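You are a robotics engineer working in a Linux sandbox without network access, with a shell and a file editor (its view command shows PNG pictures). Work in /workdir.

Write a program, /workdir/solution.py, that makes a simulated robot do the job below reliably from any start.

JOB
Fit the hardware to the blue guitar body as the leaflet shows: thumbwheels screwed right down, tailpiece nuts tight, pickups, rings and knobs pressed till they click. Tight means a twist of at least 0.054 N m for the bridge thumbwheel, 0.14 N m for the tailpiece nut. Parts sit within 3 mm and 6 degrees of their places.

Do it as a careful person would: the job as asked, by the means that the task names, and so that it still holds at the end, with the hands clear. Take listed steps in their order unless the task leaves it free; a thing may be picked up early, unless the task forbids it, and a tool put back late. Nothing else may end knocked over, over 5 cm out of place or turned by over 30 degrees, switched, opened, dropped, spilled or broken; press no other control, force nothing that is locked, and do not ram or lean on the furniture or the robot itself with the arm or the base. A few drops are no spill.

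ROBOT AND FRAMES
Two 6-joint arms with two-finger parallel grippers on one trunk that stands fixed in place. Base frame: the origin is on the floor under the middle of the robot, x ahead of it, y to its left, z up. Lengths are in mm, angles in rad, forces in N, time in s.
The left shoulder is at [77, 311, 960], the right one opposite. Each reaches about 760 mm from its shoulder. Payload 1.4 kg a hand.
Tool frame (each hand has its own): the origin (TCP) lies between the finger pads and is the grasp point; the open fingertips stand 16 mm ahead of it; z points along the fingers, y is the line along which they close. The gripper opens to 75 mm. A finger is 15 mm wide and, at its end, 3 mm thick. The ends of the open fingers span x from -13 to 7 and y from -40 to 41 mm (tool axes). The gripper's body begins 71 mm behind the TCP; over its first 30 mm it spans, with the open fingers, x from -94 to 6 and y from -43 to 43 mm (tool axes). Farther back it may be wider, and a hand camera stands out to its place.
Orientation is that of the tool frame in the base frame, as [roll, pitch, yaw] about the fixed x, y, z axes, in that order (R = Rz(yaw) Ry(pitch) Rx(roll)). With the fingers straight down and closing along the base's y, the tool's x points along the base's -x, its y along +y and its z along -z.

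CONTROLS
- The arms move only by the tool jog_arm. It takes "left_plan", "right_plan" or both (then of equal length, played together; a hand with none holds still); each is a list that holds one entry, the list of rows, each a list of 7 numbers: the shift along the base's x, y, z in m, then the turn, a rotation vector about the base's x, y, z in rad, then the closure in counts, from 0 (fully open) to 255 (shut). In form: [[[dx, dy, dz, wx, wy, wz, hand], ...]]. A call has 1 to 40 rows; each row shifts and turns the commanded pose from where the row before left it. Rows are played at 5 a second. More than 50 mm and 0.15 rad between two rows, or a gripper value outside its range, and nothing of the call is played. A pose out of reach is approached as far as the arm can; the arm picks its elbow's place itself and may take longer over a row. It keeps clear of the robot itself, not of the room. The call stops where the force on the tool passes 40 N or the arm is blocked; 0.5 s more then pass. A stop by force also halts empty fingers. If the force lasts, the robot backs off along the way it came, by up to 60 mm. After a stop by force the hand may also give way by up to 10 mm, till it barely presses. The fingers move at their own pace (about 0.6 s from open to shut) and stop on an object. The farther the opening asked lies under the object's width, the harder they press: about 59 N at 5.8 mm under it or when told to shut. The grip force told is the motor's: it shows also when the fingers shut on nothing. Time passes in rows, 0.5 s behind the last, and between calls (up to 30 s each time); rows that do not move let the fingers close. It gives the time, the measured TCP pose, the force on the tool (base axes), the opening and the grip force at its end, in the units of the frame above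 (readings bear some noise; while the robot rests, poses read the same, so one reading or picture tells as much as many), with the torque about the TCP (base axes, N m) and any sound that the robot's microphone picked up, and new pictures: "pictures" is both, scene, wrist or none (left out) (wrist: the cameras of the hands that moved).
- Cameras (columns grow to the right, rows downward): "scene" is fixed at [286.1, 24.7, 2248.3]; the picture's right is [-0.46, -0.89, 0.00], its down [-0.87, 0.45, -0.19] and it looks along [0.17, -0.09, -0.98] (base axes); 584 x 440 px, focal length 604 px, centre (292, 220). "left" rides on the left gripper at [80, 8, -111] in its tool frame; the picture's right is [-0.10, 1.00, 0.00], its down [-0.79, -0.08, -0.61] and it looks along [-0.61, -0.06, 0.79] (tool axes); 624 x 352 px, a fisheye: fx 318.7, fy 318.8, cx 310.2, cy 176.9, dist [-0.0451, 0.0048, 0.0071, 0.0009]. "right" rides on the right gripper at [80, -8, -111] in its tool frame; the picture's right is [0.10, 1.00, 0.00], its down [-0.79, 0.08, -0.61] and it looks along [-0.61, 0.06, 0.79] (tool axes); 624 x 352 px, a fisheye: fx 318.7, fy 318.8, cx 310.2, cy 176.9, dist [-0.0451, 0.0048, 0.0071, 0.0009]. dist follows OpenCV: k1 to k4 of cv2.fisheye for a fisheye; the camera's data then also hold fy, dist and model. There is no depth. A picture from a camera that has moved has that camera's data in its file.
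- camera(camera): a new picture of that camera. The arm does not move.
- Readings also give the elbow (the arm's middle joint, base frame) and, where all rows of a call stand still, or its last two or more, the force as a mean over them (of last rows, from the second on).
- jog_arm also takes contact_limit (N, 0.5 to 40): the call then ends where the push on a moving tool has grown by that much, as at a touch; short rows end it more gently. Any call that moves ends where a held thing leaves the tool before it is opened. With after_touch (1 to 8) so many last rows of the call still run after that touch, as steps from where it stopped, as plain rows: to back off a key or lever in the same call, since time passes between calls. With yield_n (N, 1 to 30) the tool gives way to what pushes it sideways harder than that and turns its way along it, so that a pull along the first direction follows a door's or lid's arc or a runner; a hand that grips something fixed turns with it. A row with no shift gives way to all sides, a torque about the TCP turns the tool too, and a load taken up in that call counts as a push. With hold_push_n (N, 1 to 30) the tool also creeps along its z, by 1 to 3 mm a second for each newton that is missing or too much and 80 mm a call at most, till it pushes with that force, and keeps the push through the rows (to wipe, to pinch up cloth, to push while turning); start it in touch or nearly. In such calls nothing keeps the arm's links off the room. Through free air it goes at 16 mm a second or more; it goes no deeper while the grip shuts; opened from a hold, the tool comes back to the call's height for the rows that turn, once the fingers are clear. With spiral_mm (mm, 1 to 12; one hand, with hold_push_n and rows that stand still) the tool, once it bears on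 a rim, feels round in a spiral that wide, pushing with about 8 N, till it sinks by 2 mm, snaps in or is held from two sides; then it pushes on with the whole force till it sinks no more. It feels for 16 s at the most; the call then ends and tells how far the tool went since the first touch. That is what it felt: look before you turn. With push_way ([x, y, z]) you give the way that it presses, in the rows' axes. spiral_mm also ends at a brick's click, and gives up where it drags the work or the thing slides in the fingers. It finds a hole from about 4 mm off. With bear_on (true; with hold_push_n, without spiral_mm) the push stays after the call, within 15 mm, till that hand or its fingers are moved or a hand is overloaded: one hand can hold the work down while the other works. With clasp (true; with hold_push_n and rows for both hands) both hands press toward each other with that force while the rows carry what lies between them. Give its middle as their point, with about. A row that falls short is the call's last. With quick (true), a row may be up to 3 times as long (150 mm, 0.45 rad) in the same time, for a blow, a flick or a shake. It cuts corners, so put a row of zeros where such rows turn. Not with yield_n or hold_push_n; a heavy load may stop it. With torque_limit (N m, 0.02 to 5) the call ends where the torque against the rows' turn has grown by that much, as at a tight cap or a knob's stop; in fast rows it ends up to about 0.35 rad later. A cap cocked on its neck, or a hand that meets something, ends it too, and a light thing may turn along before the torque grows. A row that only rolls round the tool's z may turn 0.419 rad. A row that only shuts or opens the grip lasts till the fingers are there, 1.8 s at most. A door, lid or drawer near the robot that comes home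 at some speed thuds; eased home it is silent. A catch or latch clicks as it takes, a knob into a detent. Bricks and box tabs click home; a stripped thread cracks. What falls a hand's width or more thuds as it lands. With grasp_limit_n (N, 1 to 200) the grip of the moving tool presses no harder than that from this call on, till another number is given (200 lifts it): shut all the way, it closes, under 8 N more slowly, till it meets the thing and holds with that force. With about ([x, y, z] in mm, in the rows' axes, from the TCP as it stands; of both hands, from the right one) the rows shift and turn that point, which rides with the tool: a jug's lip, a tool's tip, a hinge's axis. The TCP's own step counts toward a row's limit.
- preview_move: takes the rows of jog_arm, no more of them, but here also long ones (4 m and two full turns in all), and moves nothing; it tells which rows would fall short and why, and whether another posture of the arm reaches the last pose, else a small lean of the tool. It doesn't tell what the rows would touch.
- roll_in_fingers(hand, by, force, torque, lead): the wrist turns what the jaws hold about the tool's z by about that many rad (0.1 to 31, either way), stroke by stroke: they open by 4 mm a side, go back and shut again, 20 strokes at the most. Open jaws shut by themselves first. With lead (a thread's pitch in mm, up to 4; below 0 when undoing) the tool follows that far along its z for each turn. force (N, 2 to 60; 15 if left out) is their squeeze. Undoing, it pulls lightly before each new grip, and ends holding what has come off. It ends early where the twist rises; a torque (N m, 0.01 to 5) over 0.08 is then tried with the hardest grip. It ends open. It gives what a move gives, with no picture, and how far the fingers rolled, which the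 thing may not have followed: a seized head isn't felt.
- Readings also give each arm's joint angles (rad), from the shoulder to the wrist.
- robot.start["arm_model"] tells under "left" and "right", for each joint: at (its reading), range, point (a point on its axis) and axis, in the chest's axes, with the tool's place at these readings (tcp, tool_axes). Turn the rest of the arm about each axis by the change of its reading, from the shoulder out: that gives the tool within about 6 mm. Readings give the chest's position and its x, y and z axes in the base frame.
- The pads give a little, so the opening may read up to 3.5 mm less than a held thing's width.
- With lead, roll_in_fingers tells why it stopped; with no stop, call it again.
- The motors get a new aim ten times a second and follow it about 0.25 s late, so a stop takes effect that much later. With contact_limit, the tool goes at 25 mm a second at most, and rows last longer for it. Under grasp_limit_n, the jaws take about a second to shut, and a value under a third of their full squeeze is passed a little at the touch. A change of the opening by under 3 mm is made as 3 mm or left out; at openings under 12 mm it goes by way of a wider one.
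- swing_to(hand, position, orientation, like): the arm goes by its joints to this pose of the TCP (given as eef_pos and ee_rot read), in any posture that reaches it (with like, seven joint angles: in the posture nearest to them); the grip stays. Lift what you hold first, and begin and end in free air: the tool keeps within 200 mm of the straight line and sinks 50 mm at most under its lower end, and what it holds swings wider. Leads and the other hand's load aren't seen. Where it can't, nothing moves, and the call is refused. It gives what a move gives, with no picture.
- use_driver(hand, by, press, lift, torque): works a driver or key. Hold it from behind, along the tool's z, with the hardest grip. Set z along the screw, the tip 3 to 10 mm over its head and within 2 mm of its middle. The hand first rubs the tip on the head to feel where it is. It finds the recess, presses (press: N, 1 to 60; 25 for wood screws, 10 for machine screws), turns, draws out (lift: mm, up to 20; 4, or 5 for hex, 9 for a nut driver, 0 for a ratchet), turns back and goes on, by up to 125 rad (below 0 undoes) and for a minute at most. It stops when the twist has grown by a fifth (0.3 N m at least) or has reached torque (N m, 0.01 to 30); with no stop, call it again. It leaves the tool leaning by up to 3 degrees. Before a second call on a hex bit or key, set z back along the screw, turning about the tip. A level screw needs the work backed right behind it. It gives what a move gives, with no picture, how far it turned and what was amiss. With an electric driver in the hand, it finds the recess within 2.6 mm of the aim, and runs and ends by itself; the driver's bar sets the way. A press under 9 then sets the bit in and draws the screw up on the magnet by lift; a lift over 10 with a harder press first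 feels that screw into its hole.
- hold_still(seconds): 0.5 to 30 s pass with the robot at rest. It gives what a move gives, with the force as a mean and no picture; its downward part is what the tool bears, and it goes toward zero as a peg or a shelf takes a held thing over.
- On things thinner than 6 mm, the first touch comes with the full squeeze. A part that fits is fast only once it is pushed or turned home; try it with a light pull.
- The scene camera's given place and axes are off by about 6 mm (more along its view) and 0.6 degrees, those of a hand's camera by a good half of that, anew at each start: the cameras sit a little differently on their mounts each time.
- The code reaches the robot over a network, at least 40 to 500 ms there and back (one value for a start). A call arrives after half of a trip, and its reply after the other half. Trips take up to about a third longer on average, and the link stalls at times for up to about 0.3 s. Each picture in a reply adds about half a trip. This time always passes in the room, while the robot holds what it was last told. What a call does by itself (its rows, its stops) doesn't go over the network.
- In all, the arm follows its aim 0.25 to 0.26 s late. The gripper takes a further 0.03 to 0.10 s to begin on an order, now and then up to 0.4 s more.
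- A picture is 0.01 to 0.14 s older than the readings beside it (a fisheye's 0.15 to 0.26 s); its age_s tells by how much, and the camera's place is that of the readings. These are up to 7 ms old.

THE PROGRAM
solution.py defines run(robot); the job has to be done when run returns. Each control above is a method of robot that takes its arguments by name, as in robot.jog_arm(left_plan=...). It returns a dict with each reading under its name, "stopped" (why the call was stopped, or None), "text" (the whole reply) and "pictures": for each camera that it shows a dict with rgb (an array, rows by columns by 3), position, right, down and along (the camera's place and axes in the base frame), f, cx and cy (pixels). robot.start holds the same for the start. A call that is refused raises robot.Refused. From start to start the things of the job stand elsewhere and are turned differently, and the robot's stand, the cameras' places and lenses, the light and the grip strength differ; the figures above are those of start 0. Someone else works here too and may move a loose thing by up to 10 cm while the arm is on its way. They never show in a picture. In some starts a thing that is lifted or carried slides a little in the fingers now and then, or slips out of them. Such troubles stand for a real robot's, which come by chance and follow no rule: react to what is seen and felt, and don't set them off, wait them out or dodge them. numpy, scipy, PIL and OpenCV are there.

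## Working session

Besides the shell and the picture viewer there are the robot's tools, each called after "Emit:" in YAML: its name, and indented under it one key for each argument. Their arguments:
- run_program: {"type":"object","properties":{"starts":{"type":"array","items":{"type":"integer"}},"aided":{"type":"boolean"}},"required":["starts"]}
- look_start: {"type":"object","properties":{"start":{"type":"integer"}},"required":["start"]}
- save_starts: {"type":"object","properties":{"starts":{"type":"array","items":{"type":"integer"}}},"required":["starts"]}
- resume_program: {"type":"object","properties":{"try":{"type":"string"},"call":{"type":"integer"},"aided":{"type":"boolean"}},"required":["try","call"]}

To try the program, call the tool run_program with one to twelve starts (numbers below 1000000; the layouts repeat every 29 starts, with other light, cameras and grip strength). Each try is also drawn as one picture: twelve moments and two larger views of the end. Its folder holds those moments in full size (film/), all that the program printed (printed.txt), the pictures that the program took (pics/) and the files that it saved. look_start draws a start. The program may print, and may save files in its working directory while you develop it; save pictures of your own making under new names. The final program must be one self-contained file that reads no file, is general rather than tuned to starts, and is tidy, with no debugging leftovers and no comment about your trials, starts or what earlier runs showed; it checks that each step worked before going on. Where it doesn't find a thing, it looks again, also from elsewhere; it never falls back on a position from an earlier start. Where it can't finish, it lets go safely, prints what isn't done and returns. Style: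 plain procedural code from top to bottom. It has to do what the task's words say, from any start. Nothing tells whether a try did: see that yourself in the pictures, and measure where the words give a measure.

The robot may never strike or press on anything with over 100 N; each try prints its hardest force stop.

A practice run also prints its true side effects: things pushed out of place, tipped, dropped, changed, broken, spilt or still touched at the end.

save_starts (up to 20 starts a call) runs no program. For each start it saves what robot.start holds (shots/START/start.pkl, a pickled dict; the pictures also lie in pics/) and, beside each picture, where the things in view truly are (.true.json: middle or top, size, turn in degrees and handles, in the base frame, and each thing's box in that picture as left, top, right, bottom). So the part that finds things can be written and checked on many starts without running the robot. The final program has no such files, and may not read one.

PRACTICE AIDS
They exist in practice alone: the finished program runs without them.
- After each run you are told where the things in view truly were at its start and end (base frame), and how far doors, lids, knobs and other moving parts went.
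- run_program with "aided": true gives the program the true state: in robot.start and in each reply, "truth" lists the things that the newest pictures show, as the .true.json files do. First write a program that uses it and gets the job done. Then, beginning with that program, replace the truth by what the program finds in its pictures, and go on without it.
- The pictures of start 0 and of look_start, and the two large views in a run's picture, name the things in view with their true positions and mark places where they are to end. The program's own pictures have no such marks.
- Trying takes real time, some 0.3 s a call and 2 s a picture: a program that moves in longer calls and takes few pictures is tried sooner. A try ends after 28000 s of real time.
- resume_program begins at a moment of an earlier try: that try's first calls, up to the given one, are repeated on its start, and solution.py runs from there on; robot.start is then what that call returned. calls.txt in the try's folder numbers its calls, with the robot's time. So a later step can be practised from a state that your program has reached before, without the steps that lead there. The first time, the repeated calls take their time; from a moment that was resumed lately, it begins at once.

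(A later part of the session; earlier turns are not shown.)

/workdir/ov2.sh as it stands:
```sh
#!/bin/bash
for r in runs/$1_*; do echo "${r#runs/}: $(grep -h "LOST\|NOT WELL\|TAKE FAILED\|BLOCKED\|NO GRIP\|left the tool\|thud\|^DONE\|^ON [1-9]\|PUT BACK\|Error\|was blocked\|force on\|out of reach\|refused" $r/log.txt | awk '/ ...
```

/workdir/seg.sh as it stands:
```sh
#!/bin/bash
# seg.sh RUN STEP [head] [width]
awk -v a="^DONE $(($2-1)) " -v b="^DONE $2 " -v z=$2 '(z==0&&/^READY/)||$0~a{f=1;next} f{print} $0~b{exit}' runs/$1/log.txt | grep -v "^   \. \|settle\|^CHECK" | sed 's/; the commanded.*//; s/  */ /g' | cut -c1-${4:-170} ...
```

Emit:
run_program:
  starts: [4,14,17,18,19,21,26,27,28,1,11,25]
  aided: true

```text
start 4: the program ran to its end; ended at 2130 s after 1347 calls; force stops 0; side effects: none; picture: runs/028_start4/film.png
truly, at the start (base frame, mm): saddle bridge middle [405.0, -319.0, 753.0], turned -92.0 degrees; stop tailpiece middle [408.0, -239.0, 753.0], turned -92.0 degrees; silver neck pickup middle [621.0, -327.0, 760.0], turned -92.0 degrees; pickup ring middle [516.0, -323.0, 750.0], turned -92.0 degrees; black bridge pickup middle [624.0, -247.0, 760.0], turned -92.0 degrees; pickup ring middle [519.0, -244.0, 750.0], turned -92.0 degrees; bridge thumbwheel middle [633.0, 426.0, 756.0], turned -90.0 degrees; tailpiece nut middle [522.0, 426.0, 753.0], turned 57.0 degrees; gold volume knob middle [537.0, 500.0, 748.0], turned 84.0 degrees; black tone knob middle [401.0, 432.0, 754.0], turned 24.0 degrees; bridge thumbwheel middle [633.0, 350.0, 756.0], turned -90.0 degrees; tailpiece nut middle [536.0, 330.0, 753.0], turned -93.0 degrees; gold volume knob middle [489.0, 341.0, 754.0], turned -160.0 degrees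; black tone knob middle [402.0, 346.0, 754.0], turned 172.0 degrees; hand microphone middle [233.0, 519.0, 774.0], turned 94.0 degrees; pick dish middle [30.0, 520.0, 765.0], turned 90.0 degrees
truly, at the end (base frame, mm): saddle bridge middle [457.0, 111.0, 801.0], turned -59.0 degrees; stop tailpiece middle [433.0, 152.0, 796.0], turned -60.0 degrees; silver neck pickup middle [531.0, -10.0, 783.0], turned -59.0 degrees; pickup ring middle [482.0, 71.0, 789.0], turned -60.0 degrees; black bridge pickup middle [482.0, 71.0, 783.0], turned -59.0 degrees; pickup ring middle [531.0, -10.0, 789.0], turned -60.0 degrees; bridge thumbwheel middle [490.0, 131.0, 791.0], turned -111.0 degrees; tailpiece nut middle [398.0, 132.0, 810.0], turned 22.0 degrees; gold volume knob middle [332.0, 64.0, 795.0], turned -47.0 degrees; black tone knob middle [341.0, 156.0, 795.0], turned -33.0 degrees; bridge thumbwheel middle [426.0, 94.0, 791.0], turned 126.0 degrees; tailpiece nut middle [469.0, 174.0, 810.0], turned -120.0 degrees; gold volume knob middle [388.0, 68.0, 795.0], turned 165.0 degrees; black tone knob middle [309.0, 114.0, 795.0], turned 135.0 degrees; knob tray middle [527.0, 388.0, 749.0], turned -90.0 degrees; pickup tray middle [510.0, -283.0, 746.0], turned -92.0 degrees
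truly, parts that move: cassette winder crank turns from 0 (shut) to 360 (open) degrees: -0 at the start, -0 to -0 on the way, -0 at the end

start 14: the program ran to its end; ended at 1900 s after 1124 calls; force stops 0; side effects: none; picture: runs/028_start14/film.png
truly, at the start (base frame, mm): saddle bridge middle [375.0, -436.0, 753.0], turned -88.0 degrees; stop tailpiece middle [372.0, -356.0, 753.0], turned -88.0 degrees; silver neck pickup middle [590.0, -429.0, 760.0], turned -88.0 degrees; pickup ring middle [485.0, -433.0, 750.0], turned -88.0 degrees; black bridge pickup middle [588.0, -349.0, 760.0], turned -88.0 degrees; pickup ring middle [483.0, -353.0, 750.0], turned -88.0 degrees; bridge thumbwheel middle [583.0, 326.0, 756.0], turned -90.0 degrees; tailpiece nut middle [479.0, 325.0, 753.0], turned 99.0 degrees; gold volume knob middle [443.0, 326.0, 754.0], turned -90.0 degrees; black tone knob middle [348.0, 340.0, 754.0], turned 102.0 degrees; bridge thumbwheel middle [583.0, 250.0, 756.0], turned -90.0 degrees; tailpiece nut middle [529.0, 213.0, 753.0], turned -159.0 degrees; gold volume knob middle [443.0, 250.0, 754.0], turned -90.0 degrees; black tone knob middle [373.0, 250.0, 754.0], turned -90.0 degrees; hand microphone middle [183.0, 419.0, 774.0], turned 94.0 degrees; cassette winder crank middle [190.0, 634.0, 792.0], turned to -0.0 degrees (shut 0.0, open 360.0)
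truly, at the end (base frame, mm): saddle bridge middle [409.0, 9.0, 801.0], turned -60.0 degrees; stop tailpiece middle [385.0, 49.0, 796.0], turned -60.0 degrees; silver neck pickup middle [480.0, -115.0, 783.0], turned -60.0 degrees; pickup ring middle [480.0, -115.0, 789.0], turned -60.0 degrees; black bridge pickup middle [433.0, -32.0, 783.0], turned -60.0 degrees; pickup ring middle [433.0, -32.0, 789.0], turned -60.0 degrees; bridge thumbwheel middle [377.0, -9.0, 791.0], turned -136.0 degrees; tailpiece nut middle [421.0, 71.0, 810.0], turned 55.0 degrees; gold volume knob middle [282.0, -37.0, 795.0], turned -147.0 degrees; black tone knob middle [293.0, 55.0, 795.0], turned 55.0 degrees; bridge thumbwheel middle [441.0, 28.0, 791.0], turned -126.0 degrees; tailpiece nut middle [350.0, 30.0, 810.0], turned 148.0 degrees; gold volume knob middle [338.0, -34.0, 795.0], turned -140.0 degrees; black tone knob middle [260.0, 13.0, 795.0], turned -146.0 degrees; hand microphone middle [183.0, 419.0, 774.0], turned 94.0 degrees; pickup tray middle [476.0, -393.0, 746.0], turned -88.0 degrees
truly, parts that move: cassette winder crank turns from 0 (shut) to 360 (open) degrees: -0 at the start, -0 to -0 on the way, -0 at the end

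start 17: the program ran to its end; ended at 2044 s after 1218 calls; force stops 0; side effects: none; picture: runs/028_start17/film.png
truly, at the start (base frame, mm): saddle bridge middle [375.0, -428.0, 753.0], turned -90.0 degrees; stop tailpiece middle [375.0, -348.0, 753.0], turned -90.0 degrees; silver neck pickup middle [603.0, -405.0, 760.0], turned 94.0 degrees; pickup ring middle [486.0, -428.0, 750.0], turned -90.0 degrees; black bridge pickup middle [591.0, -348.0, 760.0], turned -90.0 degrees; pickup ring middle [486.0, -348.0, 750.0], turned -90.0 degrees; bridge thumbwheel middle [583.0, 326.0, 756.0], turned -90.0 degrees; tailpiece nut middle [530.0, 412.0, 747.0], turned 79.0 degrees; gold volume knob middle [436.0, 406.0, 748.0], turned -4.0 degrees; black tone knob middle [357.0, 339.0, 754.0], turned -138.0 degrees; bridge thumbwheel middle [583.0, 250.0, 756.0], turned -90.0 degrees; tailpiece nut middle [529.0, 263.0, 753.0], turned 148.0 degrees; gold volume knob middle [443.0, 250.0, 754.0], turned -90.0 degrees; black tone knob middle [350.0, 227.0, 754.0], turned -28.0 degrees; hand microphone middle [183.0, 419.0, 774.0], turned 94.0 degrees; cassette winder crank middle [190.0, 634.0, 792.0], turned to -0.0 degrees (shut 0.0, open 360.0)
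truly, at the end (base frame, mm): saddle bridge middle [410.0, 6.0, 801.0], turned -61.0 degrees; stop tailpiece middle [387.0, 47.0, 796.0], turned -61.0 degrees; silver neck pickup middle [480.0, -118.0, 783.0], turned 119.0 degrees; pickup ring middle [434.0, -35.0, 789.0], turned -61.0 degrees; black bridge pickup middle [434.0, -35.0, 783.0], turned -61.0 degrees; pickup ring middle [480.0, -118.0, 789.0], turned -61.0 degrees; bridge thumbwheel middle [443.0, 25.0, 791.0], turned -125.0 degrees; tailpiece nut middle [352.0, 28.0, 810.0], turned 23.0 degrees; gold volume knob middle [284.0, -38.0, 795.0], turned -90.0 degrees; black tone knob middle [295.0, 54.0, 795.0], turned 176.0 degrees; bridge thumbwheel middle [378.0, -11.0, 791.0], turned -134.0 degrees; tailpiece nut middle [423.0, 68.0, 810.0], turned 107.0 degrees; gold volume knob middle [339.0, -36.0, 795.0], turned -139.0 degrees; black tone knob middle [262.0, 12.0, 795.0], turned -81.0 degrees; hand microphone middle [183.0, 419.0, 774.0], turned 94.0 degrees; pickup tray middle [478.0, -388.0, 746.0], turned -90.0 degrees
truly, parts that move: cassette winder crank turns from 0 (shut) to 360 (open) degrees: -0 at the start, -0 to -0 on the way, -0 at the end

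start 18: the program ran to its end; ended at 1707 s after 1194 calls; force stops 0; side effects: none; picture: runs/028_start18/film.png
truly, at the start (base frame, mm): saddle bridge middle [391.0, -432.0, 753.0], turned -91.0 degrees; stop tailpiece middle [392.0, -352.0, 753.0], turned -91.0 degrees; silver neck pickup middle [607.0, -434.0, 760.0], turned -91.0 degrees; pickup ring middle [502.0, -433.0, 750.0], turned -91.0 degrees; black bridge pickup middle [608.0, -354.0, 760.0], turned -91.0 degrees; pickup ring middle [503.0, -353.0, 750.0], turned -91.0 degrees; bridge thumbwheel middle [583.0, 326.0, 756.0], turned -90.0 degrees; tailpiece nut middle [513.0, 326.0, 753.0], turned -90.0 degrees; gold volume knob middle [486.0, 403.0, 748.0], turned 9.0 degrees; black tone knob middle [353.0, 333.0, 754.0], turned 150.0 degrees; bridge thumbwheel middle [583.0, 250.0, 756.0], turned -90.0 degrees; tailpiece nut middle [505.0, 262.0, 753.0], turned 104.0 degrees; gold volume knob middle [450.0, 234.0, 754.0], turned -121.0 degrees; black tone knob middle [373.0, 250.0, 754.0], turned -90.0 degrees; knob tray middle [478.0, 288.0, 749.0], turned -90.0 degrees; pickup tray middle [495.0, -393.0, 746.0], turned -91.0 degrees
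truly, at the end (base frame, mm): saddle bridge middle [413.0, 6.0, 801.0], turned -61.0 degrees; stop tailpiece middle [390.0, 47.0, 796.0], turned -61.0 degrees; silver neck pickup middle [482.0, -118.0, 783.0], turned -61.0 degrees; pickup ring middle [482.0, -118.0, 789.0], turned -61.0 degrees; black bridge pickup middle [436.0, -35.0, 783.0], turned -61.0 degrees; pickup ring middle [436.0, -35.0, 789.0], turned -61.0 degrees; bridge thumbwheel middle [381.0, -11.0, 791.0], turned -136.0 degrees; tailpiece nut middle [354.0, 28.0, 810.0], turned -143.0 degrees; gold volume knob middle [286.0, -38.0, 795.0], turned -45.0 degrees; black tone knob middle [298.0, 54.0, 795.0], turned 104.0 degrees; bridge thumbwheel middle [445.0, 25.0, 791.0], turned -126.0 degrees; tailpiece nut middle [426.0, 68.0, 810.0], turned 58.0 degrees; gold volume knob middle [342.0, -36.0, 795.0], turned -171.0 degrees; black tone knob middle [265.0, 13.0, 795.0], turned -145.0 degrees; hand microphone middle [183.0, 419.0, 774.0], turned 94.0 degrees; pickup tray middle [495.0, -393.0, 746.0], turned -91.0 degrees

start 19: the program ran to its end; ended at 1706 s after 1212 calls; force stops 0; side effects: none; picture: runs/028_start19/film.png
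truly, at the start (base frame, mm): saddle bridge middle [391.0, -432.0, 753.0], turned -88.0 degrees; stop tailpiece middle [388.0, -352.0, 753.0], turned -88.0 degrees; silver neck pickup middle [598.0, -413.0, 760.0], turned -101.0 degrees; pickup ring middle [502.0, -428.0, 750.0], turned -88.0 degrees; black bridge pickup middle [604.0, -343.0, 760.0], turned -88.0 degrees; pickup ring middle [499.0, -348.0, 750.0], turned -88.0 degrees; bridge thumbwheel middle [583.0, 326.0, 756.0], turned -90.0 degrees; tailpiece nut middle [491.0, 312.0, 753.0], turned -117.0 degrees; gold volume knob middle [373.0, 406.0, 748.0], turned -82.0 degrees; black tone knob middle [350.0, 354.0, 754.0], turned 136.0 degrees; bridge thumbwheel middle [583.0, 250.0, 756.0], turned -90.0 degrees; tailpiece nut middle [530.0, 273.0, 753.0], turned -109.0 degrees; gold volume knob middle [443.0, 250.0, 754.0], turned -90.0 degrees; black tone knob middle [387.0, 248.0, 754.0], turned 63.0 degrees; hand microphone middle [184.0, 419.0, 774.0], turned 94.0 degrees; cassette winder crank middle [190.0, 634.0, 792.0], turned to -0.0 degrees (shut 0.0, open 360.0)
truly, at the end (base frame, mm): saddle bridge middle [411.0, 5.0, 801.0], turned -60.0 degrees; stop tailpiece middle [388.0, 45.0, 796.0], turned -60.0 degrees; silver neck pickup middle [483.0, -118.0, 783.0], turned -60.0 degrees; pickup ring middle [483.0, -118.0, 789.0], turned -60.0 degrees; black bridge pickup middle [435.0, -36.0, 783.0], turned -60.0 degrees; pickup ring middle [435.0, -36.0, 789.0], turned -61.0 degrees; bridge thumbwheel middle [379.0, -13.0, 791.0], turned -137.0 degrees; tailpiece nut middle [353.0, 26.0, 810.0], turned -167.0 degrees; gold volume knob middle [285.0, -41.0, 795.0], turned 160.0 degrees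; black tone knob middle [263.0, 9.0, 795.0], turned 80.0 degrees; bridge thumbwheel middle [444.0, 24.0, 791.0], turned -129.0 degrees; tailpiece nut middle [424.0, 67.0, 810.0], turned -154.0 degrees; gold volume knob middle [341.0, -38.0, 795.0], turned -141.0 degrees; black tone knob middle [296.0, 51.0, 795.0], turned 15.0 degrees; pickup tray middle [493.0, -388.0, 746.0], turned -88.0 degrees; knob tray middle [478.0, 288.0, 749.0], turned -90.0 degrees
truly, parts that move: cassette winder crank turns from 0 (shut) to 360 (open) degrees: -0 at the start, -0 to -0 on the way, -0 at the end

start 21: the program ran to its end; ended at 1643 s after 1180 calls; force stops 0; side effects: none; picture: runs/028_start21/film.png
truly, at the start (base frame, mm): saddle bridge middle [398.0, -390.0, 753.0], turned -88.0 degrees; stop tailpiece middle [396.0, -310.0, 753.0], turned -88.0 degrees; silver neck pickup middle [614.0, -383.0, 760.0], turned -88.0 degrees; pickup ring middle [509.0, -387.0, 750.0], turned -88.0 degrees; black bridge pickup middle [612.0, -303.0, 760.0], turned -88.0 degrees; pickup ring middle [507.0, -307.0, 750.0], turned -88.0 degrees; bridge thumbwheel middle [583.0, 376.0, 756.0], turned -90.0 degrees; tailpiece nut middle [483.0, 398.0, 753.0], turned 142.0 degrees; gold volume knob middle [443.0, 376.0, 754.0], turned -90.0 degrees; black tone knob middle [394.0, 409.0, 754.0], turned 37.0 degrees; bridge thumbwheel middle [583.0, 300.0, 756.0], turned -90.0 degrees; tailpiece nut middle [546.0, 303.0, 753.0], turned -143.0 degrees; gold volume knob middle [421.0, 302.0, 754.0], turned 80.0 degrees; black tone knob middle [370.0, 269.0, 754.0], turned -96.0 degrees; pickup tray middle [500.0, -347.0, 746.0], turned -88.0 degrees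; knob tray middle [478.0, 338.0, 749.0], turned -90.0 degrees
truly, at the end (base frame, mm): saddle bridge middle [406.0, 59.0, 801.0], turned -63.0 degrees; stop tailpiece middle [385.0, 101.0, 796.0], turned -63.0 degrees; silver neck pickup middle [473.0, -66.0, 783.0], turned -62.0 degrees; pickup ring middle [473.0, -66.0, 789.0], turned -63.0 degrees; black bridge pickup middle [429.0, 18.0, 783.0], turned -62.0 degrees; pickup ring middle [429.0, 18.0, 789.0], turned -62.0 degrees; bridge thumbwheel middle [374.0, 43.0, 791.0], turned 110.0 degrees; tailpiece nut middle [349.0, 83.0, 810.0], turned 95.0 degrees; gold volume knob middle [335.0, 19.0, 795.0], turned -135.0 degrees; black tone knob middle [259.0, 70.0, 795.0], turned -42.0 degrees; bridge thumbwheel middle [440.0, 77.0, 791.0], turned -121.0 degrees; tailpiece nut middle [421.0, 121.0, 810.0], turned 178.0 degrees; gold volume knob middle [279.0, 18.0, 795.0], turned 29.0 degrees; black tone knob middle [293.0, 110.0, 795.0], turned -136.0 degrees; knob tray middle [478.0, 338.0, 749.0], turned -90.0 degrees; pickup tray middle [500.0, -347.0, 746.0], turned -88.0 degrees
truly, parts that move: cassette winder crank turns from 0 (shut) to 360 (open) degrees: -0 at the start, -0 to -0 on the way, -0 at the end

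start 26: the program ran to its end; ended at 1971 s after 1180 calls; force stops 0; side effects: none; picture: runs/028_start26/film.png
truly, at the start (base frame, mm): saddle bridge middle [389.0, -323.0, 753.0], turned -90.0 degrees; stop tailpiece middle [389.0, -243.0, 753.0], turned -90.0 degrees; silver neck pickup middle [615.0, -336.0, 760.0], turned 73.0 degrees; pickup ring middle [500.0, -323.0, 750.0], turned -90.0 degrees; black bridge pickup middle [605.0, -244.0, 760.0], turned -90.0 degrees; pickup ring middle [500.0, -243.0, 750.0], turned -90.0 degrees; bridge thumbwheel middle [583.0, 426.0, 756.0], turned -90.0 degrees; tailpiece nut middle [540.0, 448.0, 753.0], turned 29.0 degrees; gold volume knob middle [342.0, 505.0, 748.0], turned 11.0 degrees; black tone knob middle [369.0, 448.0, 754.0], turned 122.0 degrees; bridge thumbwheel middle [583.0, 350.0, 756.0], turned -90.0 degrees; tailpiece nut middle [526.0, 335.0, 753.0], turned 17.0 degrees; gold volume knob middle [448.0, 331.0, 754.0], turned 122.0 degrees; black tone knob middle [373.0, 350.0, 754.0], turned -90.0 degrees; hand microphone middle [184.0, 519.0, 774.0], turned 94.0 degrees; cassette winder crank middle [190.0, 734.0, 792.0], turned to -0.0 degrees (shut 0.0, open 360.0)
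truly, at the end (base frame, mm): saddle bridge middle [406.0, 105.0, 801.0], turned -59.0 degrees; stop tailpiece middle [381.0, 145.0, 796.0], turned -59.0 degrees; silver neck pickup middle [481.0, -16.0, 783.0], turned 122.0 degrees; pickup ring middle [431.0, 65.0, 789.0], turned -58.0 degrees; black bridge pickup middle [431.0, 65.0, 783.0], turned -58.0 degrees; pickup ring middle [481.0, -16.0, 789.0], turned -58.0 degrees; bridge thumbwheel middle [375.0, 87.0, 791.0], turned 107.0 degrees; tailpiece nut middle [347.0, 125.0, 810.0], turned -45.0 degrees; gold volume knob middle [281.0, 55.0, 795.0], turned -129.0 degrees; black tone knob middle [289.0, 148.0, 795.0], turned 56.0 degrees; bridge thumbwheel middle [438.0, 125.0, 791.0], turned -119.0 degrees; tailpiece nut middle [417.0, 168.0, 810.0], turned -11.0 degrees; gold volume knob middle [337.0, 60.0, 795.0], turned 79.0 degrees; black tone knob middle [258.0, 105.0, 795.0], turned -137.0 degrees; knob tray middle [478.0, 388.0, 749.0], turned -90.0 degrees; hand microphone middle [184.0, 519.0, 774.0], turned 94.0 degrees
truly, parts that move: cassette winder crank turns from 0 (shut) to 360 (open) degrees: -0 at the start, -0 to -0 on the way, -0 at the end

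start 27: the program ran to its end; ended at 1750 s after 1243 calls; force stops 0; side effects: none; picture: runs/028_start27/film.png
truly, at the start (base frame, mm): saddle bridge middle [356.0, -430.0, 753.0], turned -92.0 degrees; stop tailpiece middle [359.0, -351.0, 753.0], turned -92.0 degrees; silver neck pickup middle [572.0, -439.0, 760.0], turned -92.0 degrees; pickup ring middle [467.0, -435.0, 750.0], turned -92.0 degrees; black bridge pickup middle [588.0, -365.0, 760.0], turned -8.0 degrees; pickup ring middle [470.0, -355.0, 750.0], turned -92.0 degrees; bridge thumbwheel middle [583.0, 326.0, 756.0], turned -90.0 degrees; tailpiece nut middle [526.0, 409.0, 747.0], turned 13.0 degrees; gold volume knob middle [432.0, 343.0, 754.0], turned -102.0 degrees; black tone knob middle [403.0, 408.0, 748.0], turned -129.0 degrees; bridge thumbwheel middle [583.0, 250.0, 756.0], turned -90.0 degrees; tailpiece nut middle [513.0, 250.0, 753.0], turned -90.0 degrees; gold volume knob middle [454.0, 227.0, 754.0], turned 155.0 degrees; black tone knob middle [366.0, 221.0, 754.0], turned -176.0 degrees; hand microphone middle [183.0, 419.0, 774.0], turned 94.0 degrees; cassette winder crank middle [190.0, 634.0, 792.0], turned to -0.0 degrees (shut 0.0, open 360.0)
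truly, at the end (base frame, mm): saddle bridge middle [407.0, 10.0, 801.0], turned -62.0 degrees; stop tailpiece middle [386.0, 50.0, 796.0], turned -62.0 degrees; silver neck pickup middle [474.0, -117.0, 783.0], turned -62.0 degrees; pickup ring middle [474.0, -117.0, 789.0], turned -63.0 degrees; black bridge pickup middle [430.0, -33.0, 783.0], turned -62.0 degrees; pickup ring middle [430.0, -33.0, 789.0], turned -62.0 degrees; bridge thumbwheel middle [375.0, -8.0, 791.0], turned -133.0 degrees; tailpiece nut middle [350.0, 32.0, 810.0], turned -39.0 degrees; gold volume knob middle [336.0, -32.0, 795.0], turned -150.0 degrees; black tone knob middle [260.0, 19.0, 795.0], turned 117.0 degrees; bridge thumbwheel middle [441.0, 27.0, 791.0], turned -125.0 degrees; tailpiece nut middle [422.0, 70.0, 810.0], turned -133.0 degrees; gold volume knob middle [280.0, -33.0, 795.0], turned 98.0 degrees; black tone knob middle [294.0, 59.0, 795.0], turned 137.0 degrees; hand microphone middle [183.0, 419.0, 774.0], turned 94.0 degrees; pickup tray middle [460.0, -394.0, 746.0], turned -92.0 degrees
truly, parts that move: cassette winder crank turns from 0 (shut) to 360 (open) degrees: -0 at the start, -0 to -0 on the way, -0 at the end

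start 28: the program ran to its end; ended at 1782 s after 1288 calls; force stops 0; side effects: none; picture: runs/028_start28/film.png
truly, at the start (base frame, mm): saddle bridge middle [374.0, -486.0, 753.0], turned -88.0 degrees; stop tailpiece middle [372.0, -406.0, 753.0], turned -88.0 degrees; silver neck pickup middle [590.0, -481.0, 760.0], turned -88.0 degrees; pickup ring middle [485.0, -484.0, 750.0], turned -88.0 degrees; black bridge pickup middle [593.0, -411.0, 760.0], turned 8.0 degrees; pickup ring middle [483.0, -404.0, 750.0], turned -88.0 degrees; bridge thumbwheel middle [583.0, 276.0, 756.0], turned -90.0 degrees; tailpiece nut middle [542.0, 356.0, 747.0], turned -108.0 degrees; gold volume knob middle [509.0, 274.0, 754.0], turned 68.0 degrees; black tone knob middle [407.0, 348.0, 748.0], turned -96.0 degrees; bridge thumbwheel middle [583.0, 200.0, 756.0], turned -90.0 degrees; tailpiece nut middle [529.0, 171.0, 753.0], turned -132.0 degrees; gold volume knob middle [443.0, 200.0, 754.0], turned -90.0 degrees; black tone knob middle [390.0, 192.0, 754.0], turned 15.0 degrees; hand microphone middle [184.0, 369.0, 774.0], turned 94.0 degrees; cassette winder crank middle [190.0, 584.0, 792.0], turned to -0.0 degrees (shut 0.0, open 360.0)
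truly, at the end (base frame, mm): saddle bridge middle [409.0, -44.0, 801.0], turned -59.0 degrees; stop tailpiece middle [384.0, -3.0, 796.0], turned -59.0 degrees; silver neck pickup middle [483.0, -165.0, 783.0], turned -59.0 degrees; pickup ring middle [483.0, -165.0, 789.0], turned -59.0 degrees; black bridge pickup middle [434.0, -84.0, 783.0], turned -58.0 degrees; pickup ring middle [434.0, -84.0, 789.0], turned -59.0 degrees; bridge thumbwheel middle [441.0, -23.0, 791.0], turned -133.0 degrees; tailpiece nut middle [350.0, -24.0, 810.0], turned -168.0 degrees; gold volume knob middle [284.0, -93.0, 795.0], turned 6.0 degrees; black tone knob middle [293.0, 0.0, 795.0], turned 120.0 degrees; bridge thumbwheel middle [378.0, -62.0, 791.0], turned -137.0 degrees; tailpiece nut middle [420.0, 19.0, 810.0], turned -154.0 degrees; gold volume knob middle [340.0, -88.0, 795.0], turned -116.0 degrees; black tone knob middle [261.0, -42.0, 795.0], turned -15.0 degrees; hand microphone middle [184.0, 369.0, 774.0], turned 94.0 degrees; pickup tray middle [476.0, -444.0, 746.0], turned -88.0 degrees
truly, parts that move: cassette winder crank turns from 0 (shut) to 360 (open) degrees: -0 at the start, -0 to -0 on the way, -0 at the end

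start 1: the program ran to its end; ended at 1979 s after 1393 calls; force stops 0; side effects: none; picture: runs/028_start1/film.png
truly, at the start (base frame, mm): saddle bridge middle [359.0, -339.0, 753.0], turned -90.0 degrees; stop tailpiece middle [359.0, -259.0, 753.0], turned -90.0 degrees; silver neck pickup middle [586.0, -345.0, 760.0], turned -177.0 degrees; pickup ring middle [470.0, -339.0, 750.0], turned -90.0 degrees; black bridge pickup middle [575.0, -260.0, 760.0], turned -90.0 degrees; pickup ring middle [470.0, -259.0, 750.0], turned -90.0 degrees; bridge thumbwheel middle [583.0, 426.0, 756.0], turned -90.0 degrees; tailpiece nut middle [515.0, 454.0, 753.0], turned -93.0 degrees; gold volume knob middle [514.0, 506.0, 748.0], turned 93.0 degrees; black tone knob middle [386.0, 514.0, 748.0], turned -83.0 degrees; bridge thumbwheel middle [583.0, 350.0, 756.0], turned -90.0 degrees; tailpiece nut middle [513.0, 350.0, 753.0], turned -90.0 degrees; gold volume knob middle [437.0, 316.0, 754.0], turned 113.0 degrees; black tone knob middle [363.0, 344.0, 754.0], turned -170.0 degrees; knob tray middle [478.0, 388.0, 749.0], turned -90.0 degrees; blue guitar body middle [610.0, 50.0, 777.0], turned -90.0 degrees
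truly, at the end (base frame, mm): saddle bridge middle [402.0, 102.0, 801.0], turned -60.0 degrees; stop tailpiece middle [378.0, 143.0, 796.0], turned -60.0 degrees; silver neck pickup middle [475.0, -20.0, 783.0], turned 121.0 degrees; pickup ring middle [475.0, -20.0, 789.0], turned -60.0 degrees; black bridge pickup middle [427.0, 62.0, 783.0], turned -59.0 degrees; pickup ring middle [427.0, 62.0, 789.0], turned -59.0 degrees; bridge thumbwheel middle [370.0, 85.0, 791.0], turned -124.0 degrees; tailpiece nut middle [343.0, 123.0, 810.0], turned -160.0 degrees; gold volume knob middle [332.0, 59.0, 795.0], turned -37.0 degrees; black tone knob middle [254.0, 106.0, 795.0], turned -156.0 degrees; bridge thumbwheel middle [434.0, 122.0, 791.0], turned -115.0 degrees; tailpiece nut middle [414.0, 165.0, 810.0], turned -122.0 degrees; gold volume knob middle [277.0, 55.0, 795.0], turned 64.0 degrees; black tone knob middle [286.0, 148.0, 795.0], turned 157.0 degrees; knob tray middle [477.0, 387.0, 749.0], turned -90.0 degrees; hand microphone middle [184.0, 519.0, 774.0], turned 94.0 degrees

start 11: the program ran to its end; ended at 2026 s after 1204 calls; force stops 0; side effects: none; picture: runs/028_start11/film.png
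truly, at the start (base frame, mm): saddle bridge middle [425.0, -328.0, 753.0], turned -90.0 degrees; stop tailpiece middle [425.0, -248.0, 753.0], turned -90.0 degrees; silver neck pickup middle [641.0, -328.0, 760.0], turned -90.0 degrees; pickup ring middle [536.0, -328.0, 750.0], turned -90.0 degrees; black bridge pickup middle [641.0, -248.0, 760.0], turned -90.0 degrees; pickup ring middle [536.0, -248.0, 750.0], turned -90.0 degrees; bridge thumbwheel middle [633.0, 426.0, 756.0], turned -90.0 degrees; tailpiece nut middle [596.0, 509.0, 747.0], turned 164.0 degrees; gold volume knob middle [493.0, 426.0, 754.0], turned -90.0 degrees; black tone knob middle [394.0, 453.0, 754.0], turned -167.0 degrees; bridge thumbwheel middle [633.0, 350.0, 756.0], turned -90.0 degrees; tailpiece nut middle [534.0, 323.0, 753.0], turned -111.0 degrees; gold volume knob middle [493.0, 350.0, 754.0], turned -90.0 degrees; black tone knob middle [421.0, 341.0, 754.0], turned 145.0 degrees; hand microphone middle [233.0, 519.0, 774.0], turned 94.0 degrees; pick dish middle [30.0, 520.0, 765.0], turned 90.0 degrees
truly, at the end (base frame, mm): saddle bridge middle [462.0, 110.0, 801.0], turned -60.0 degrees; stop tailpiece middle [438.0, 151.0, 796.0], turned -60.0 degrees; silver neck pickup middle [533.0, -13.0, 783.0], turned -60.0 degrees; pickup ring middle [533.0, -13.0, 789.0], turned -61.0 degrees; black bridge pickup middle [486.0, 69.0, 783.0], turned -60.0 degrees; pickup ring middle [486.0, 69.0, 789.0], turned -60.0 degrees; bridge thumbwheel middle [494.0, 130.0, 791.0], turned 137.0 degrees; tailpiece nut middle [403.0, 132.0, 810.0], turned 97.0 degrees; gold volume knob middle [391.0, 67.0, 795.0], turned -156.0 degrees; black tone knob middle [313.0, 115.0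, 795.0], turned 125.0 degrees; bridge thumbwheel middle [430.0, 93.0, 791.0], turned -121.0 degrees; tailpiece nut middle [474.0, 172.0, 810.0], turned -138.0 degrees; gold volume knob middle [335.0, 64.0, 795.0], turned -133.0 degrees; black tone knob middle [346.0, 157.0, 795.0], turned 117.0 degrees; hand microphone middle [233.0, 519.0, 774.0], turned 94.0 degrees; knob tray middle [527.0, 388.0, 749.0], turned -90.0 degrees

start 25: the program ran to its end; ended at 2175 s after 1336 calls; force stops 0; side effects: none; picture: runs/028_start25/film.png
truly, at the start (base frame, mm): saddle bridge middle [431.0, -434.0, 753.0], turned -88.0 degrees; stop tailpiece middle [429.0, -354.0, 753.0], turned -88.0 degrees; silver neck pickup middle [647.0, -427.0, 760.0], turned -88.0 degrees; pickup ring middle [542.0, -431.0, 750.0], turned -88.0 degrees; black bridge pickup middle [645.0, -347.0, 760.0], turned -88.0 degrees; pickup ring middle [540.0, -351.0, 750.0], turned -88.0 degrees; bridge thumbwheel middle [633.0, 326.0, 756.0], turned -90.0 degrees; tailpiece nut middle [582.0, 311.0, 753.0], turned -85.0 degrees; gold volume knob middle [549.0, 417.0, 748.0], turned 93.0 degrees; black tone knob middle [409.0, 398.0, 748.0], turned -71.0 degrees; bridge thumbwheel middle [633.0, 250.0, 756.0], turned -90.0 degrees; tailpiece nut middle [563.0, 250.0, 753.0], turned -90.0 degrees; gold volume knob middle [521.0, 225.0, 754.0], turned 103.0 degrees; black tone knob middle [423.0, 250.0, 754.0], turned -90.0 degrees; hand microphone middle [234.0, 419.0, 774.0], turned 94.0 degrees; cassette winder crank middle [240.0, 634.0, 792.0], turned to -0.0 degrees (shut 0.0, open 360.0)
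truly, at the end (base frame, mm): saddle bridge middle [466.0, 5.0, 801.0], turned -61.0 degrees; stop tailpiece middle [443.0, 47.0, 796.0], turned -61.0 degrees; silver neck pickup middle [535.0, -119.0, 783.0], turned -61.0 degrees; pickup ring middle [535.0, -119.0, 789.0], turned -61.0 degrees; black bridge pickup middle [490.0, -35.0, 783.0], turned -61.0 degrees; pickup ring middle [490.0, -35.0, 789.0], turned -61.0 degrees; bridge thumbwheel middle [499.0, 24.0, 791.0], turned -125.0 degrees; tailpiece nut middle [408.0, 28.0, 810.0], turned -131.0 degrees; gold volume knob middle [339.0, -38.0, 795.0], turned 42.0 degrees; black tone knob middle [318.0, 13.0, 795.0], turned 150.0 degrees; bridge thumbwheel middle [434.0, -11.0, 791.0], turned -133.0 degrees; tailpiece nut middle [480.0, 68.0, 810.0], turned -125.0 degrees; gold volume knob middle [395.0, -36.0, 795.0], turned 59.0 degrees; black tone knob middle [351.0, 54.0, 795.0], turned -131.0 degrees; hand microphone middle [234.0, 419.0, 774.0], turned 94.0 degrees; pickup tray middle [533.0, -391.0, 746.0], turned -88.0 degrees
truly, parts that move: cassette winder crank turns from 0 (shut) to 360 (open) degrees: -0 at the start, -0 to -0 on the way, -0 at the end
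```

```bash
cd /workdir; ./ov2.sh 028; for r in runs/028_*; do echo $r $(cat $r/printed.txt | head -3); done
```

```text
028_start1: LEFT |0@232 |1@397 |2@559 ON1 |3@631 |4@877 |5@1126 |6@1203 NOTWELL PUTBACK TF ON2 |7@1584 |8@1652 |9@1719 |10@1771 |11@1826 |12@1892 ON1 |13@1972 
028_start11: |0@233 ON1 |1@474 |2@692 |3@756 |4@1044 |5@1335 LEFT TF |6@1477 |7@1570 |8@1650 |9@1734 |10@1817 |11@1884 |12@1955 |13@2018 
028_start14: |0@229 |1@421 |2@608 |3@669 |4@953 |5@1233 |6@1330 |7@1427 |8@1513 |9@1588 |10@1655 ON1 |11@1737 |12@1819 |13@1891 
028_start17: ON1 |0@253 |1@499 |2@679 ON1 |3@764 |4@1060 |5@1343 |6@1432 |7@1529 |8@1601 |9@1680 ON1 |10@1764 ON1 |11@1855 |12@1933 ON1 |13@2035 
028_start18: |0@194 |1@434 |2@600 |3@651 |4@906 |5@1158 |6@1240 |7@1322 ON1 |8@1397 |9@1457 |10@1513 |11@1565 |12@1625 ON1 |13@1699 
028_start19: |0@190 |1@438 |2@609 ON1 |3@677 |4@924 |5@1177 |6@1259 |7@1340 |8@1403 |9@1465 |10@1530 |11@1590 |12@1642 |13@1699 
028_start21: |0@194 |1@365 ON1 |2@549 ON1 |3@615 ON1 |4@874 |5@1112 |6@1194 |7@1269 ON1 |8@1338 |9@1399 ON1 |10@1468 |11@1525 |12@1585 |13@1636 
028_start25: |0@229 ON1 |1@456 |2@702 |3@764 ON1 |4@1228 |5@1506 |6@1616 |7@1716 |8@1796 |9@1882 |10@1946 |11@2015 |12@2090 |13@2166 
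028_start26: |0@221 ON1 |1@428 |2@614 LEFT TF ON1 |3@748 |4@1032 |5@1312 |6@1409 TF |7@1541 |8@1619 |9@1706 |10@1769 |11@1832 |12@1897 |13@1963 
028_start27: |0@206 |1@375 |2@535 ON2 |3@622 |4@885 |5@1131 |6@1257 |7@1347 |8@1411 TF |9@1494 ON1 |10@1562 |11@1622 |12@1675 |13@1742 
028_start28: |0@188 |1@396 |2@633 |3@691 |4@941 |5@1203 |6@1319 |7@1402 |8@1463 |9@1528 |10@1598 |11@1651 |12@1711 |13@1774 
028_start4: |0@232 ON1 |1@559 |2@751 ON2 |3@861 |4@1144 |5@1425 |6@1517 ON1 |7@1622 ON1 |8@1728 ON2 |9@1846 |10@1913 |11@1977 |12@2042 |13@2122 
runs/028_start1
runs/028_start11
runs/028_start14
runs/028_start17
runs/028_start18
runs/028_start19
runs/028_start21
runs/028_start25
runs/028_start26
runs/028_start27
runs/028_start28
runs/028_start4
```

```bash
cd /workdir; grep -n -B3 -A3 "left the tool" runs/028_start1/log.txt | cut -c1-230; ./seg.sh 028_start1 7 60 200
```

```text
81-   . 76 130.7 l [436.15 147.61 808.08] lead [-0.02  0.53 -0.27  0.1  -0.24 -0.06] F [0.9, -0.6, 2.8] [0.04, 0.02, 0.03] w 30.3 0.1
82-      settle [-1.48 -0.52  1.16]
83-   . 77 131.9 l [435.71 148.15 806.38] lead [ 0.03  0.25 -0.18 -0.06 -0.22 -0.01] F [-0.93, 0.28, 0.63] [0.01, -0.01, -0.02] w 14.5 51.6
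84:   >> 135.4 stopped in row 12 (left hand): the held thing left the tool; the commanded pose is now the measured one ['stopped in row 12 (left hand): the held thing left the tool; the commanded pose is now the measured one']
85-   . 78 135.4 l [328.39 137.56 803.42] lead [ 1.16  0.6   1.96  7.23 -2.67  1.55] F [0.1, 0.0, 0.1] [-0.03, -0.02, -0.05] w 0.0 36.8
86-   . 79 136.4 l [327.38 138.16 803.2 ] lead [-0.14 -0.02  0.01 -0.34  0.01 -0.08] F [0.6, 0.9, 0.6] [-0.01, -0.08, -0.01] w 0.0 36.5
87-   . 80 137.7 l [326.83 137.27 803.14] lead [ 0.   -0.06  0.06 -0.39  0.42 -0.  ] F [0.16, -0.09, -0.28] [0.0, -0.04, 0.03] w 29.9 0.0
FOUND silver pickup 0.77 [ 592.78 -338.16 746. ] 0.72 1235.7
FETCH silver pickup [-86.69 14. 10. 93.31 14. -10. ]
 Z [ 592.15 -336.48 746.98] 746.0 [([586.0, -345.0, 760.0], -177.0, 0, [746.0, 774.0])]
 Z [ 591.92 -336.6 746.92] 746.0 [([586.0, -345.0, 760.0], -177.0, 0, [746.0, 774.0])]
grip 38.4 [ 6.47 -3.6 32.12]
before [-1.06 -1.02 2.24 0.03 0.21 -0. ]
touch [-1.11 -0.72 -1.03 -0.09 0.12 0.04]
peck [-0.66 -1.25 -0.21 -0.3 -0.13 0.1 ] [ 6.47 0. 32.12 -0. -166.18 -0. ] [([477.0, -21.0, 797.0], -60.0, 8, [780.0, 814.0])]
before [-0.46 -0.23 3.02 -0.09 0.46 -0.03]
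touch [-1.65 -0.34 -1.18 -0.09 0.46 -0.04]
peck [-0.81 -0.13 -0.49 -0.03 0.05 0.04] [ 6.47 0. 32.12 -0. -166.18 -0. ] [([476.0, -20.0, 797.0], -60.0, 8, [780.0, 814.0])]
before [ 2.15 1.17 5.15 0.18 -0.01 0.06]
touch [ 2.51 1.12 2.46 0.18 -0.24 0.11]
peck [ 4.83 -0.24 -5.47 0.05 -13.6 -0.1 ] [ 0.43 -0.19 34.38 -0.22 179.15 -0.03] [([477.0, -19.0, 792.0], -61.0, 13, [771.0, 814.0])]
NOT WELL True 0
PUT BACK
FOUND silver pickup 0.76 [ 589.55 -346.25 746. ] 0.85 1391.7
FETCH silver pickup [-92.43 14. 10. 87.57 14. -10. ]
TAKE FAILED 62.6
FOUND silver pickup 0.97 [ 589.21 -335.18 746. ] 0.7 1450.4
FETCH silver pickup [-92.17 14. 10. 87.83 14. -10. ]
 Z [ 590.04 -336.44 745.76] 746.0 [([583.0, -343.0, 760.0], 177.0, 0, [746.0, 774.0])]
 Z [ 589.77 -336.01 745.8 ] 746.0 [([583.0, -343.0, 760.0], 177.0, 0, [746.0, 774.0])]
grip 38.2 [ 4.45 3.8 33.98]
before [-0.53 -0.94 3.99 0.14 0.26 -0.3 ]
touch [-2.1 -0.74 0.59 0.11 -0.03 -0.25]
peck [-3.19 -2.7 -9.49 -0.22 0.24 -0.41] [ 6.98 -0.69 30.92 -0.38 -163.99 2.31] [([475.0, -21.0, 786.0], 120.0, 6, [769.0, 803.0])]
before [-0.95 -1.66 3.19 -0.06 0.45 -0.04]
touch [ -3.37 -2.59 -10.08 -0.34 1.32 -0.09]
peck [ -3.13 -2.61 -10.02 -0.37 1.26 -0.05] [ 6.98 -0.69 30.92 -0.38 -163.99 2.31] [([475.0, -20.0, 785.0], 121.0, 5, [769.0, 802.0])]
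before [ 1.61 -0.47 5.44 0.12 -0.01 -0.1 ]
touch [ 1.81 -0.02 -0.62 0.12 -0. -0.08]
peck [ 0.46 -1.58 -13.29 -0.1 1. -0.13] [ 4.71 0.03 34.48 -0.81 -164.98 3.07] [([475.0, -20.0, 785.0], 120.0, 4, [769.0, 801.0])]
ON 2
down [ 0.43 -1.61 -14.44 -0.05 0.04 -0.07]
PUSH 29 11.8 [478.43 -11.57 813.7 ] 1
 >> 1578.7 None ['heard: snap']
PUSH 29 17.3 [477.89 -11.66 812.38] 2
SEATED silver pickup None 0.81 [ 0. -0.12 1.13 -0.07 0.1 0.6 ] [([475.0, -20.0, 783.0], 121.0, 0, [769.0, 797.0])]
DONE 7 silver pickup 209 True 1584.2
```

```bash
cd /workdir; ./seg.sh 028_start11 6 22 200; echo; ./seg.sh 028_start26 3 22 200; echo; ./seg.sh 028_start26 7 12 200; echo; ./seg.sh 028_start27 9 12 200; echo; ./seg.sh 028_start25 4 60 160
```

```text
FOUND black pickup 1.07 [ 636.4 -252.71 746. ] 0.74 1353.9
FETCH black pickup [ 0.04 26. 0. ]
 Z [ 636.17 -252.81 746.17] 746.0 [([641.0, -248.0, 760.0], -90.0, 0, [746.0, 774.0])]
 Z [ 636.26 -252.85 746.1 ] 746.0 [([641.0, -248.0, 760.0], -90.0, 0, [746.0, 774.0])]
grip 37.4 [10.36 1.23 30.79]
 >> 1383.8 stopped in row 3 (right hand): the held thing left the tool
TAKE FAILED 0.0
FOUND black pickup 1.08 [ 628.44 -268.88 746. ] 0.57 1393.7
FETCH black pickup [-18.93 26. 0. ]
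 Z [ 627.87 -268.87 746.96] 746.0 [([633.0, -264.0, 760.0], -109.0, 0, [746.0, 774.0])]
 Z [ 628.14 -269.12 746.81] 746.0 [([633.0, -264.0, 760.0], -109.0, 0, [746.0, 774.0])]
grip 37.4 [11.4 0.38 32.87]
before [-1.99 0.1 1.53 -0.07 0.36 0.13]
touch [-0.83 0.39 -7.89 0.02 0.16 0.02]
peck [-0.48 -0.2 -7.56 0. 0.09 -0.01] [ 10.66 0.06 33.8 -0.18 -154.17 -0.01] [([485.0, 69.0, 791.0], -60.0, 0, [776.0, 805.0])]
ON 0
down [ 0.24 -0.1 -14.64 0.05 -0.08 -0.05]
PUSH 26 12.1 [476.81 64.98 812.78] 0
PUSH 26 15.5 [476.44 64.71 811.39] 0
 >> 1471.3 None ['heard: snap']
PUSH 26 19.4 [474.55 63.7 808.03] 1
SEATED black pickup None 0.87 [ 0.19 0.08 1.41 0.03 -0. 0.05] [([486.0, 69.0, 783.0], -60.0, 0, [769.0, 797.0])]

FOUND bridge 1.28 [ 373.25 -333.03 746. ] 0.74 626.5
FETCH bridge [-0.86 16. -0. ]
 Z [ 373.82 -333.4 745.88] 746.0 [([389.0, -323.0, 753.0], -90.0, 0, [746.0, 760.0])]
 Z [ 373.81 -333.38 746. ] 746.0 [([389.0, -323.0, 753.0], -90.0, 0, [746.0, 760.0])]
grip 12.6 [ 2.32 0.18 19.4 ]
 >> 646.0 stopped in row 6 (right hand): the held thing left the tool
TAKE FAILED 0.0
FOUND bridge 1.26 [ 370.43 -334.2 746. ] 0.74 679.9
FETCH bridge [-1.17 16. -0. ]
 Z [ 370.53 -334.24 746.24] 746.0 [([385.0, -323.0, 753.0], -91.0, 0, [746.0, 760.0])]
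 Z [ 370.51 -334.29 746.3 ] 746.0 [([385.0, -323.0, 753.0], -91.0, 0, [746.0, 760.0])]
grip 12.6 [ 2.09 -0.69 18.88]
before [-0.28 -1.74 24.72 -0.07 0.27 -0.1 ]
touch [-1.16 -1.63 21.97 0.01 0.06 -0.07]
peck [-0.34 -2.12 23.77 -0.12 -0.28 -0.2 ] [ 1.94 -0. 18.7 0.41 -164.25 -0.04] [([407.0, 104.0, 814.0], -59.0, 0, [807.0, 822.0])]
before [-0.35 -1.12 23.73 -0.19 0.36 0.07]
touch [-1.86 -0.96 10.71 -0.17 0.52 -0.24]
peck [-1.01 -1.03 11.09 -0.21 0.93 -0.23] [ 1.85 -0.04 18.55 0.42 -163.98 -0.03] [([406.0, 105.0, 801.0], -59.0, 0, [794.0, 809.0])]
ON 1
down [-1.33 -1.11 9.46 -0.05 0.51 -0.23]
SEATED bridge None 0.68 [ 0.56 -0.74 0.4 0.01 -0.02 -0.19] [([406.0, 105.0, 801.0], -59.0, 0, [794.0, 808.0])]
DONE 3 bridge 80 True 748.7

FOUND silver pickup 0.99 [ 598.63 -349.95 746. ] 0.92 1442.5
FETCH silver pickup [-17.9 16. 0. ]
 Z [ 612.25 -353.05 740.1 ] 746.0 [([615.0, -336.0, 760.0], 73.0, 0, [746.0, 774.0])]
TAKE FAILED 61.5
FOUND silver pickup 0.85 [ 600.51 -351. 746. ] 0.82 1467.6
FETCH silver pickup [-17.99 18. 0. ]
 Z [ 601.81 -351.27 746.69] 746.0 [([615.0, -336.0, 760.0], 73.0, 0, [746.0, 774.0])]
 Z [ 602.21 -351.02 746.77] 746.0 [([615.0, -336.0, 760.0], 73.0, 0, [746.0, 774.0])]
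grip 37.4 [ 7. -0.54 33.41]
before [-0.3 -0.83 3.47 -0.15 0.02 -0.11]
touch [-1.51 -0.09 -9.34 0.09 0.37 -0.02]
peck [-0.1 -0.82 -9.42 -0. -0.05 0.03] [ 7.53 0.07 32.85 0.07 -161.37 0.04] [([481.0, -17.0, 790.0], 121.0, 0, [775.0, 804.0])]

FOUND ring 0.96 [ 467.07 -435.61 746. ] 0.62 1418.6
FETCH ring [-1.84 0. -0. ]
 Z [ 465.51 -435.85 745.94] 746.0 [([467.0, -435.0, 750.0], -92.0, 0, [746.0, 754.0])]
TAKE FAILED 70.1
FOUND ring 1.27 [ 525.88 -404.91 746. ] 0.78 1435.2
FETCH ring [-2.49 4. -0. ]
 Z [ 525.48 -405.05 745.93] 746.0 [([527.0, -404.0, 750.0], -93.0, 0, [746.0, 754.0])]
 Z [ 525.55 -405.05 745.91] 746.0 [([527.0, -404.0, 750.0], -93.0, 0, [746.0, 754.0])]
grip 45.1 [-0.07 -0.7 16.86]
before [-0.31 -0.37 15.49 0.05 -0.02 -0.07]
touch [-0.95 -0.32 2.27 0.11 0.26 -0.07]
peck [-0.42 0.26 2.19 0.18 0.05 -0.04] [ 0.13 0.01 17.02 -0.23 -176.36 0.07] [([474.0, -117.0, 790.0], -62.0, 0, [786.0, 795.0])]

FOUND nut 1.0 [555.94 250.12 746. ] 1.0 778.7
FETCH nut [ 0. 10. -0. -30. 8. 0.]
 Z [555.92 249.98 745.82] 746.0 [([563.0, 250.0, 753.0], -90.0, 0, [746.0, 761.0])]
 Z [555.92 249.91 745.77] 746.0 [([563.0, 250.0, 753.0], -90.0, 0, [746.0, 761.0])]
grip 17.8 [ 1.79 -0.72 22.37]
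before [ 0.33 1.77 33.33 0.07 0.03 0.03]
touch [ 1.45 1.07 28.77 -0.01 -0.66 0.22]
peck [ 1.79 0.93 29.85 0.01 -0.63 0.23] [ 2.21 0. 21.73 0. -169.06 0.01] [([482.0, 68.0, 822.0], -119.0, 2, [814.0, 830.0])]
before [-1.17 0.95 32.72 0.06 -0.04 0.06]
touch [-1.04 0.1 25.87 -0.21 0.09 0.01]
peck [-0.97 -0.44 26.24 -0.28 0.71 -0.03] [ 2.43 0.01 21.76 0. -168.43 0.02] [([479.0, 68.0, 818.0], -117.0, 0, [810.0, 825.0])]
ON 1
down [-0.97 -0.44 26.24 -0.28 0.71 -0.03]
PLAN 4.0 0.7500000000000007
STROKE 17.8 turned 0.24 [0.04, -0.23, 0.04] [5.2, -3.3, 1.1] 856.8
STROKE 17.6 turned 0.47 [0.06, -0.11, 0.06] [-5.5, 3.6, 0.5] 868.8
STROKE 17.8 turned 0.71 [0.03, -0.29, 0.07] [-8.4, 4.4, -0.4] 880.8
STROKE 17.8 turned 0.94 [-0.01, -0.22, 0.07] [0.1, 0.4, -0.3] 892.8
STROKE 17.6 turned 1.18 [0.04, 0.12, 0.05] [5.8, -4.3, 2.5] 903.6
STROKE 17.8 turned 1.42 [-0.06, -0.22, 0.04] [-9.0, 5.8, -0.9] 916.4
STROKE 17.6 turned 1.66 [-0.03, -0.23, 0.02] [-3.0, 1.7, 0.4] 929.5
STROKE 17.6 turned 1.89 [0.09, 0.05, 0.02] [5.2, -3.3, 3.6] 944.0
STROKE 17.8 turned 2.13 [0.0, -0.1, 0.05] [3.8, -2.1, 0.8] 957.1
STROKE 17.6 turned 2.36 [0.08, -0.24, 0.07] [-8.1, 4.3, 0.4] 970.7
STROKE 17.6 turned 2.60 [0.05, -0.07, 0.07] [7.6, -4.3, 1.4] 984.6
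STROKE 17.8 turned 2.84 [0.02, 0.07, 0.04] [3.4, -1.8, 1.5] 1000.1
STROKE 17.4 turned 3.07 [0.09, -0.02, 0.11] [-2.7, 1.3, 0.8] 1014.7
STROKE 17.8 turned 3.31 [-0.04, -0.12, 0.05] [3.7, -1.5, 1.7] 1029.1
STROKE 17.6 turned 3.54 [0.07, -0.23, 0.04] [-7.8, 3.7, 0.0] 1043.2
STROKE 17.6 turned 3.78 [0.0, -0.16, 0.06] [2.6, -1.4, 1.4] 1058.5
STROKE 17.8 turned 4.02 [0.07, -0.08, 0.06] [-7.0, 4.2, 0.6] 1074.1
STROKE 17.6 turned 4.25 [0.04, 0.1, 0.04] [4.6, -2.2, 2.6] 1089.1
STROKE 17.6 turned 4.49 [0.06, 0.03, 0.08] [3.7, -2.3, 1.8] 1104.3
STROKE 17.8 turned 4.73 [0.05, 0.26, 0.02] [6.1, -3.6, 2.2] 1119.1
STROKE 17.6 turned 4.96 [-0.11, -0.12, 0.04] [-4.2, 2.3, 0.0] 1134.8
STROKE 17.8 turned 5.20 [0.0, -0.06, 0.04] [1.6, -0.6, 0.8] 1150.4
STROKE 17.8 turned 5.44 [-0.01, -0.16, 0.07] [2.2, -0.4, 1.2] 1163.3
STROKE 17.6 turned 5.67 [0.18, 0.15, 0.03] [7.6, -5.1, 0.6] 1178.1
STROKE 17.8 turned 5.91 [-0.14, 0.01, 0.03] [-6.2, 5.3, -1.2] 1193.1
 >> 1206.0 stopped in row 6 (left hand): the torque grew by the amount asked
STROKE 17.6 turned 6.00 [-0.24, 0.15, -0.07] [-3.6, 3.4, 0.0] 1206.0
TIGHT [-0.17, 0.13, 0.19] [([480.0, 68.0, 810.0], -126.0, 0, [803.0, 818.0])]
 >> 1218.7 stopped in row 2 (left hand): the torque grew by the amount asked
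STROKE 17.6 turned 6.05 [-0.15, -0.01, -0.11] [2.1, -1.3, 0.1] 1218.7
TIGHT [-0.06, -0.01, 0.22] [([480.0, 68.0, 810.0], -126.0, 0, [803.0, 818.0])]
SEATED nut None 0.75 [-0.24 -0.28 0.34 0.02 0.74 -0.01] [([480.0, 68.0, 810.0], -126.0, 0, [803.0, 818.0])]
DONE 4 nut 85 True 1228.7
```

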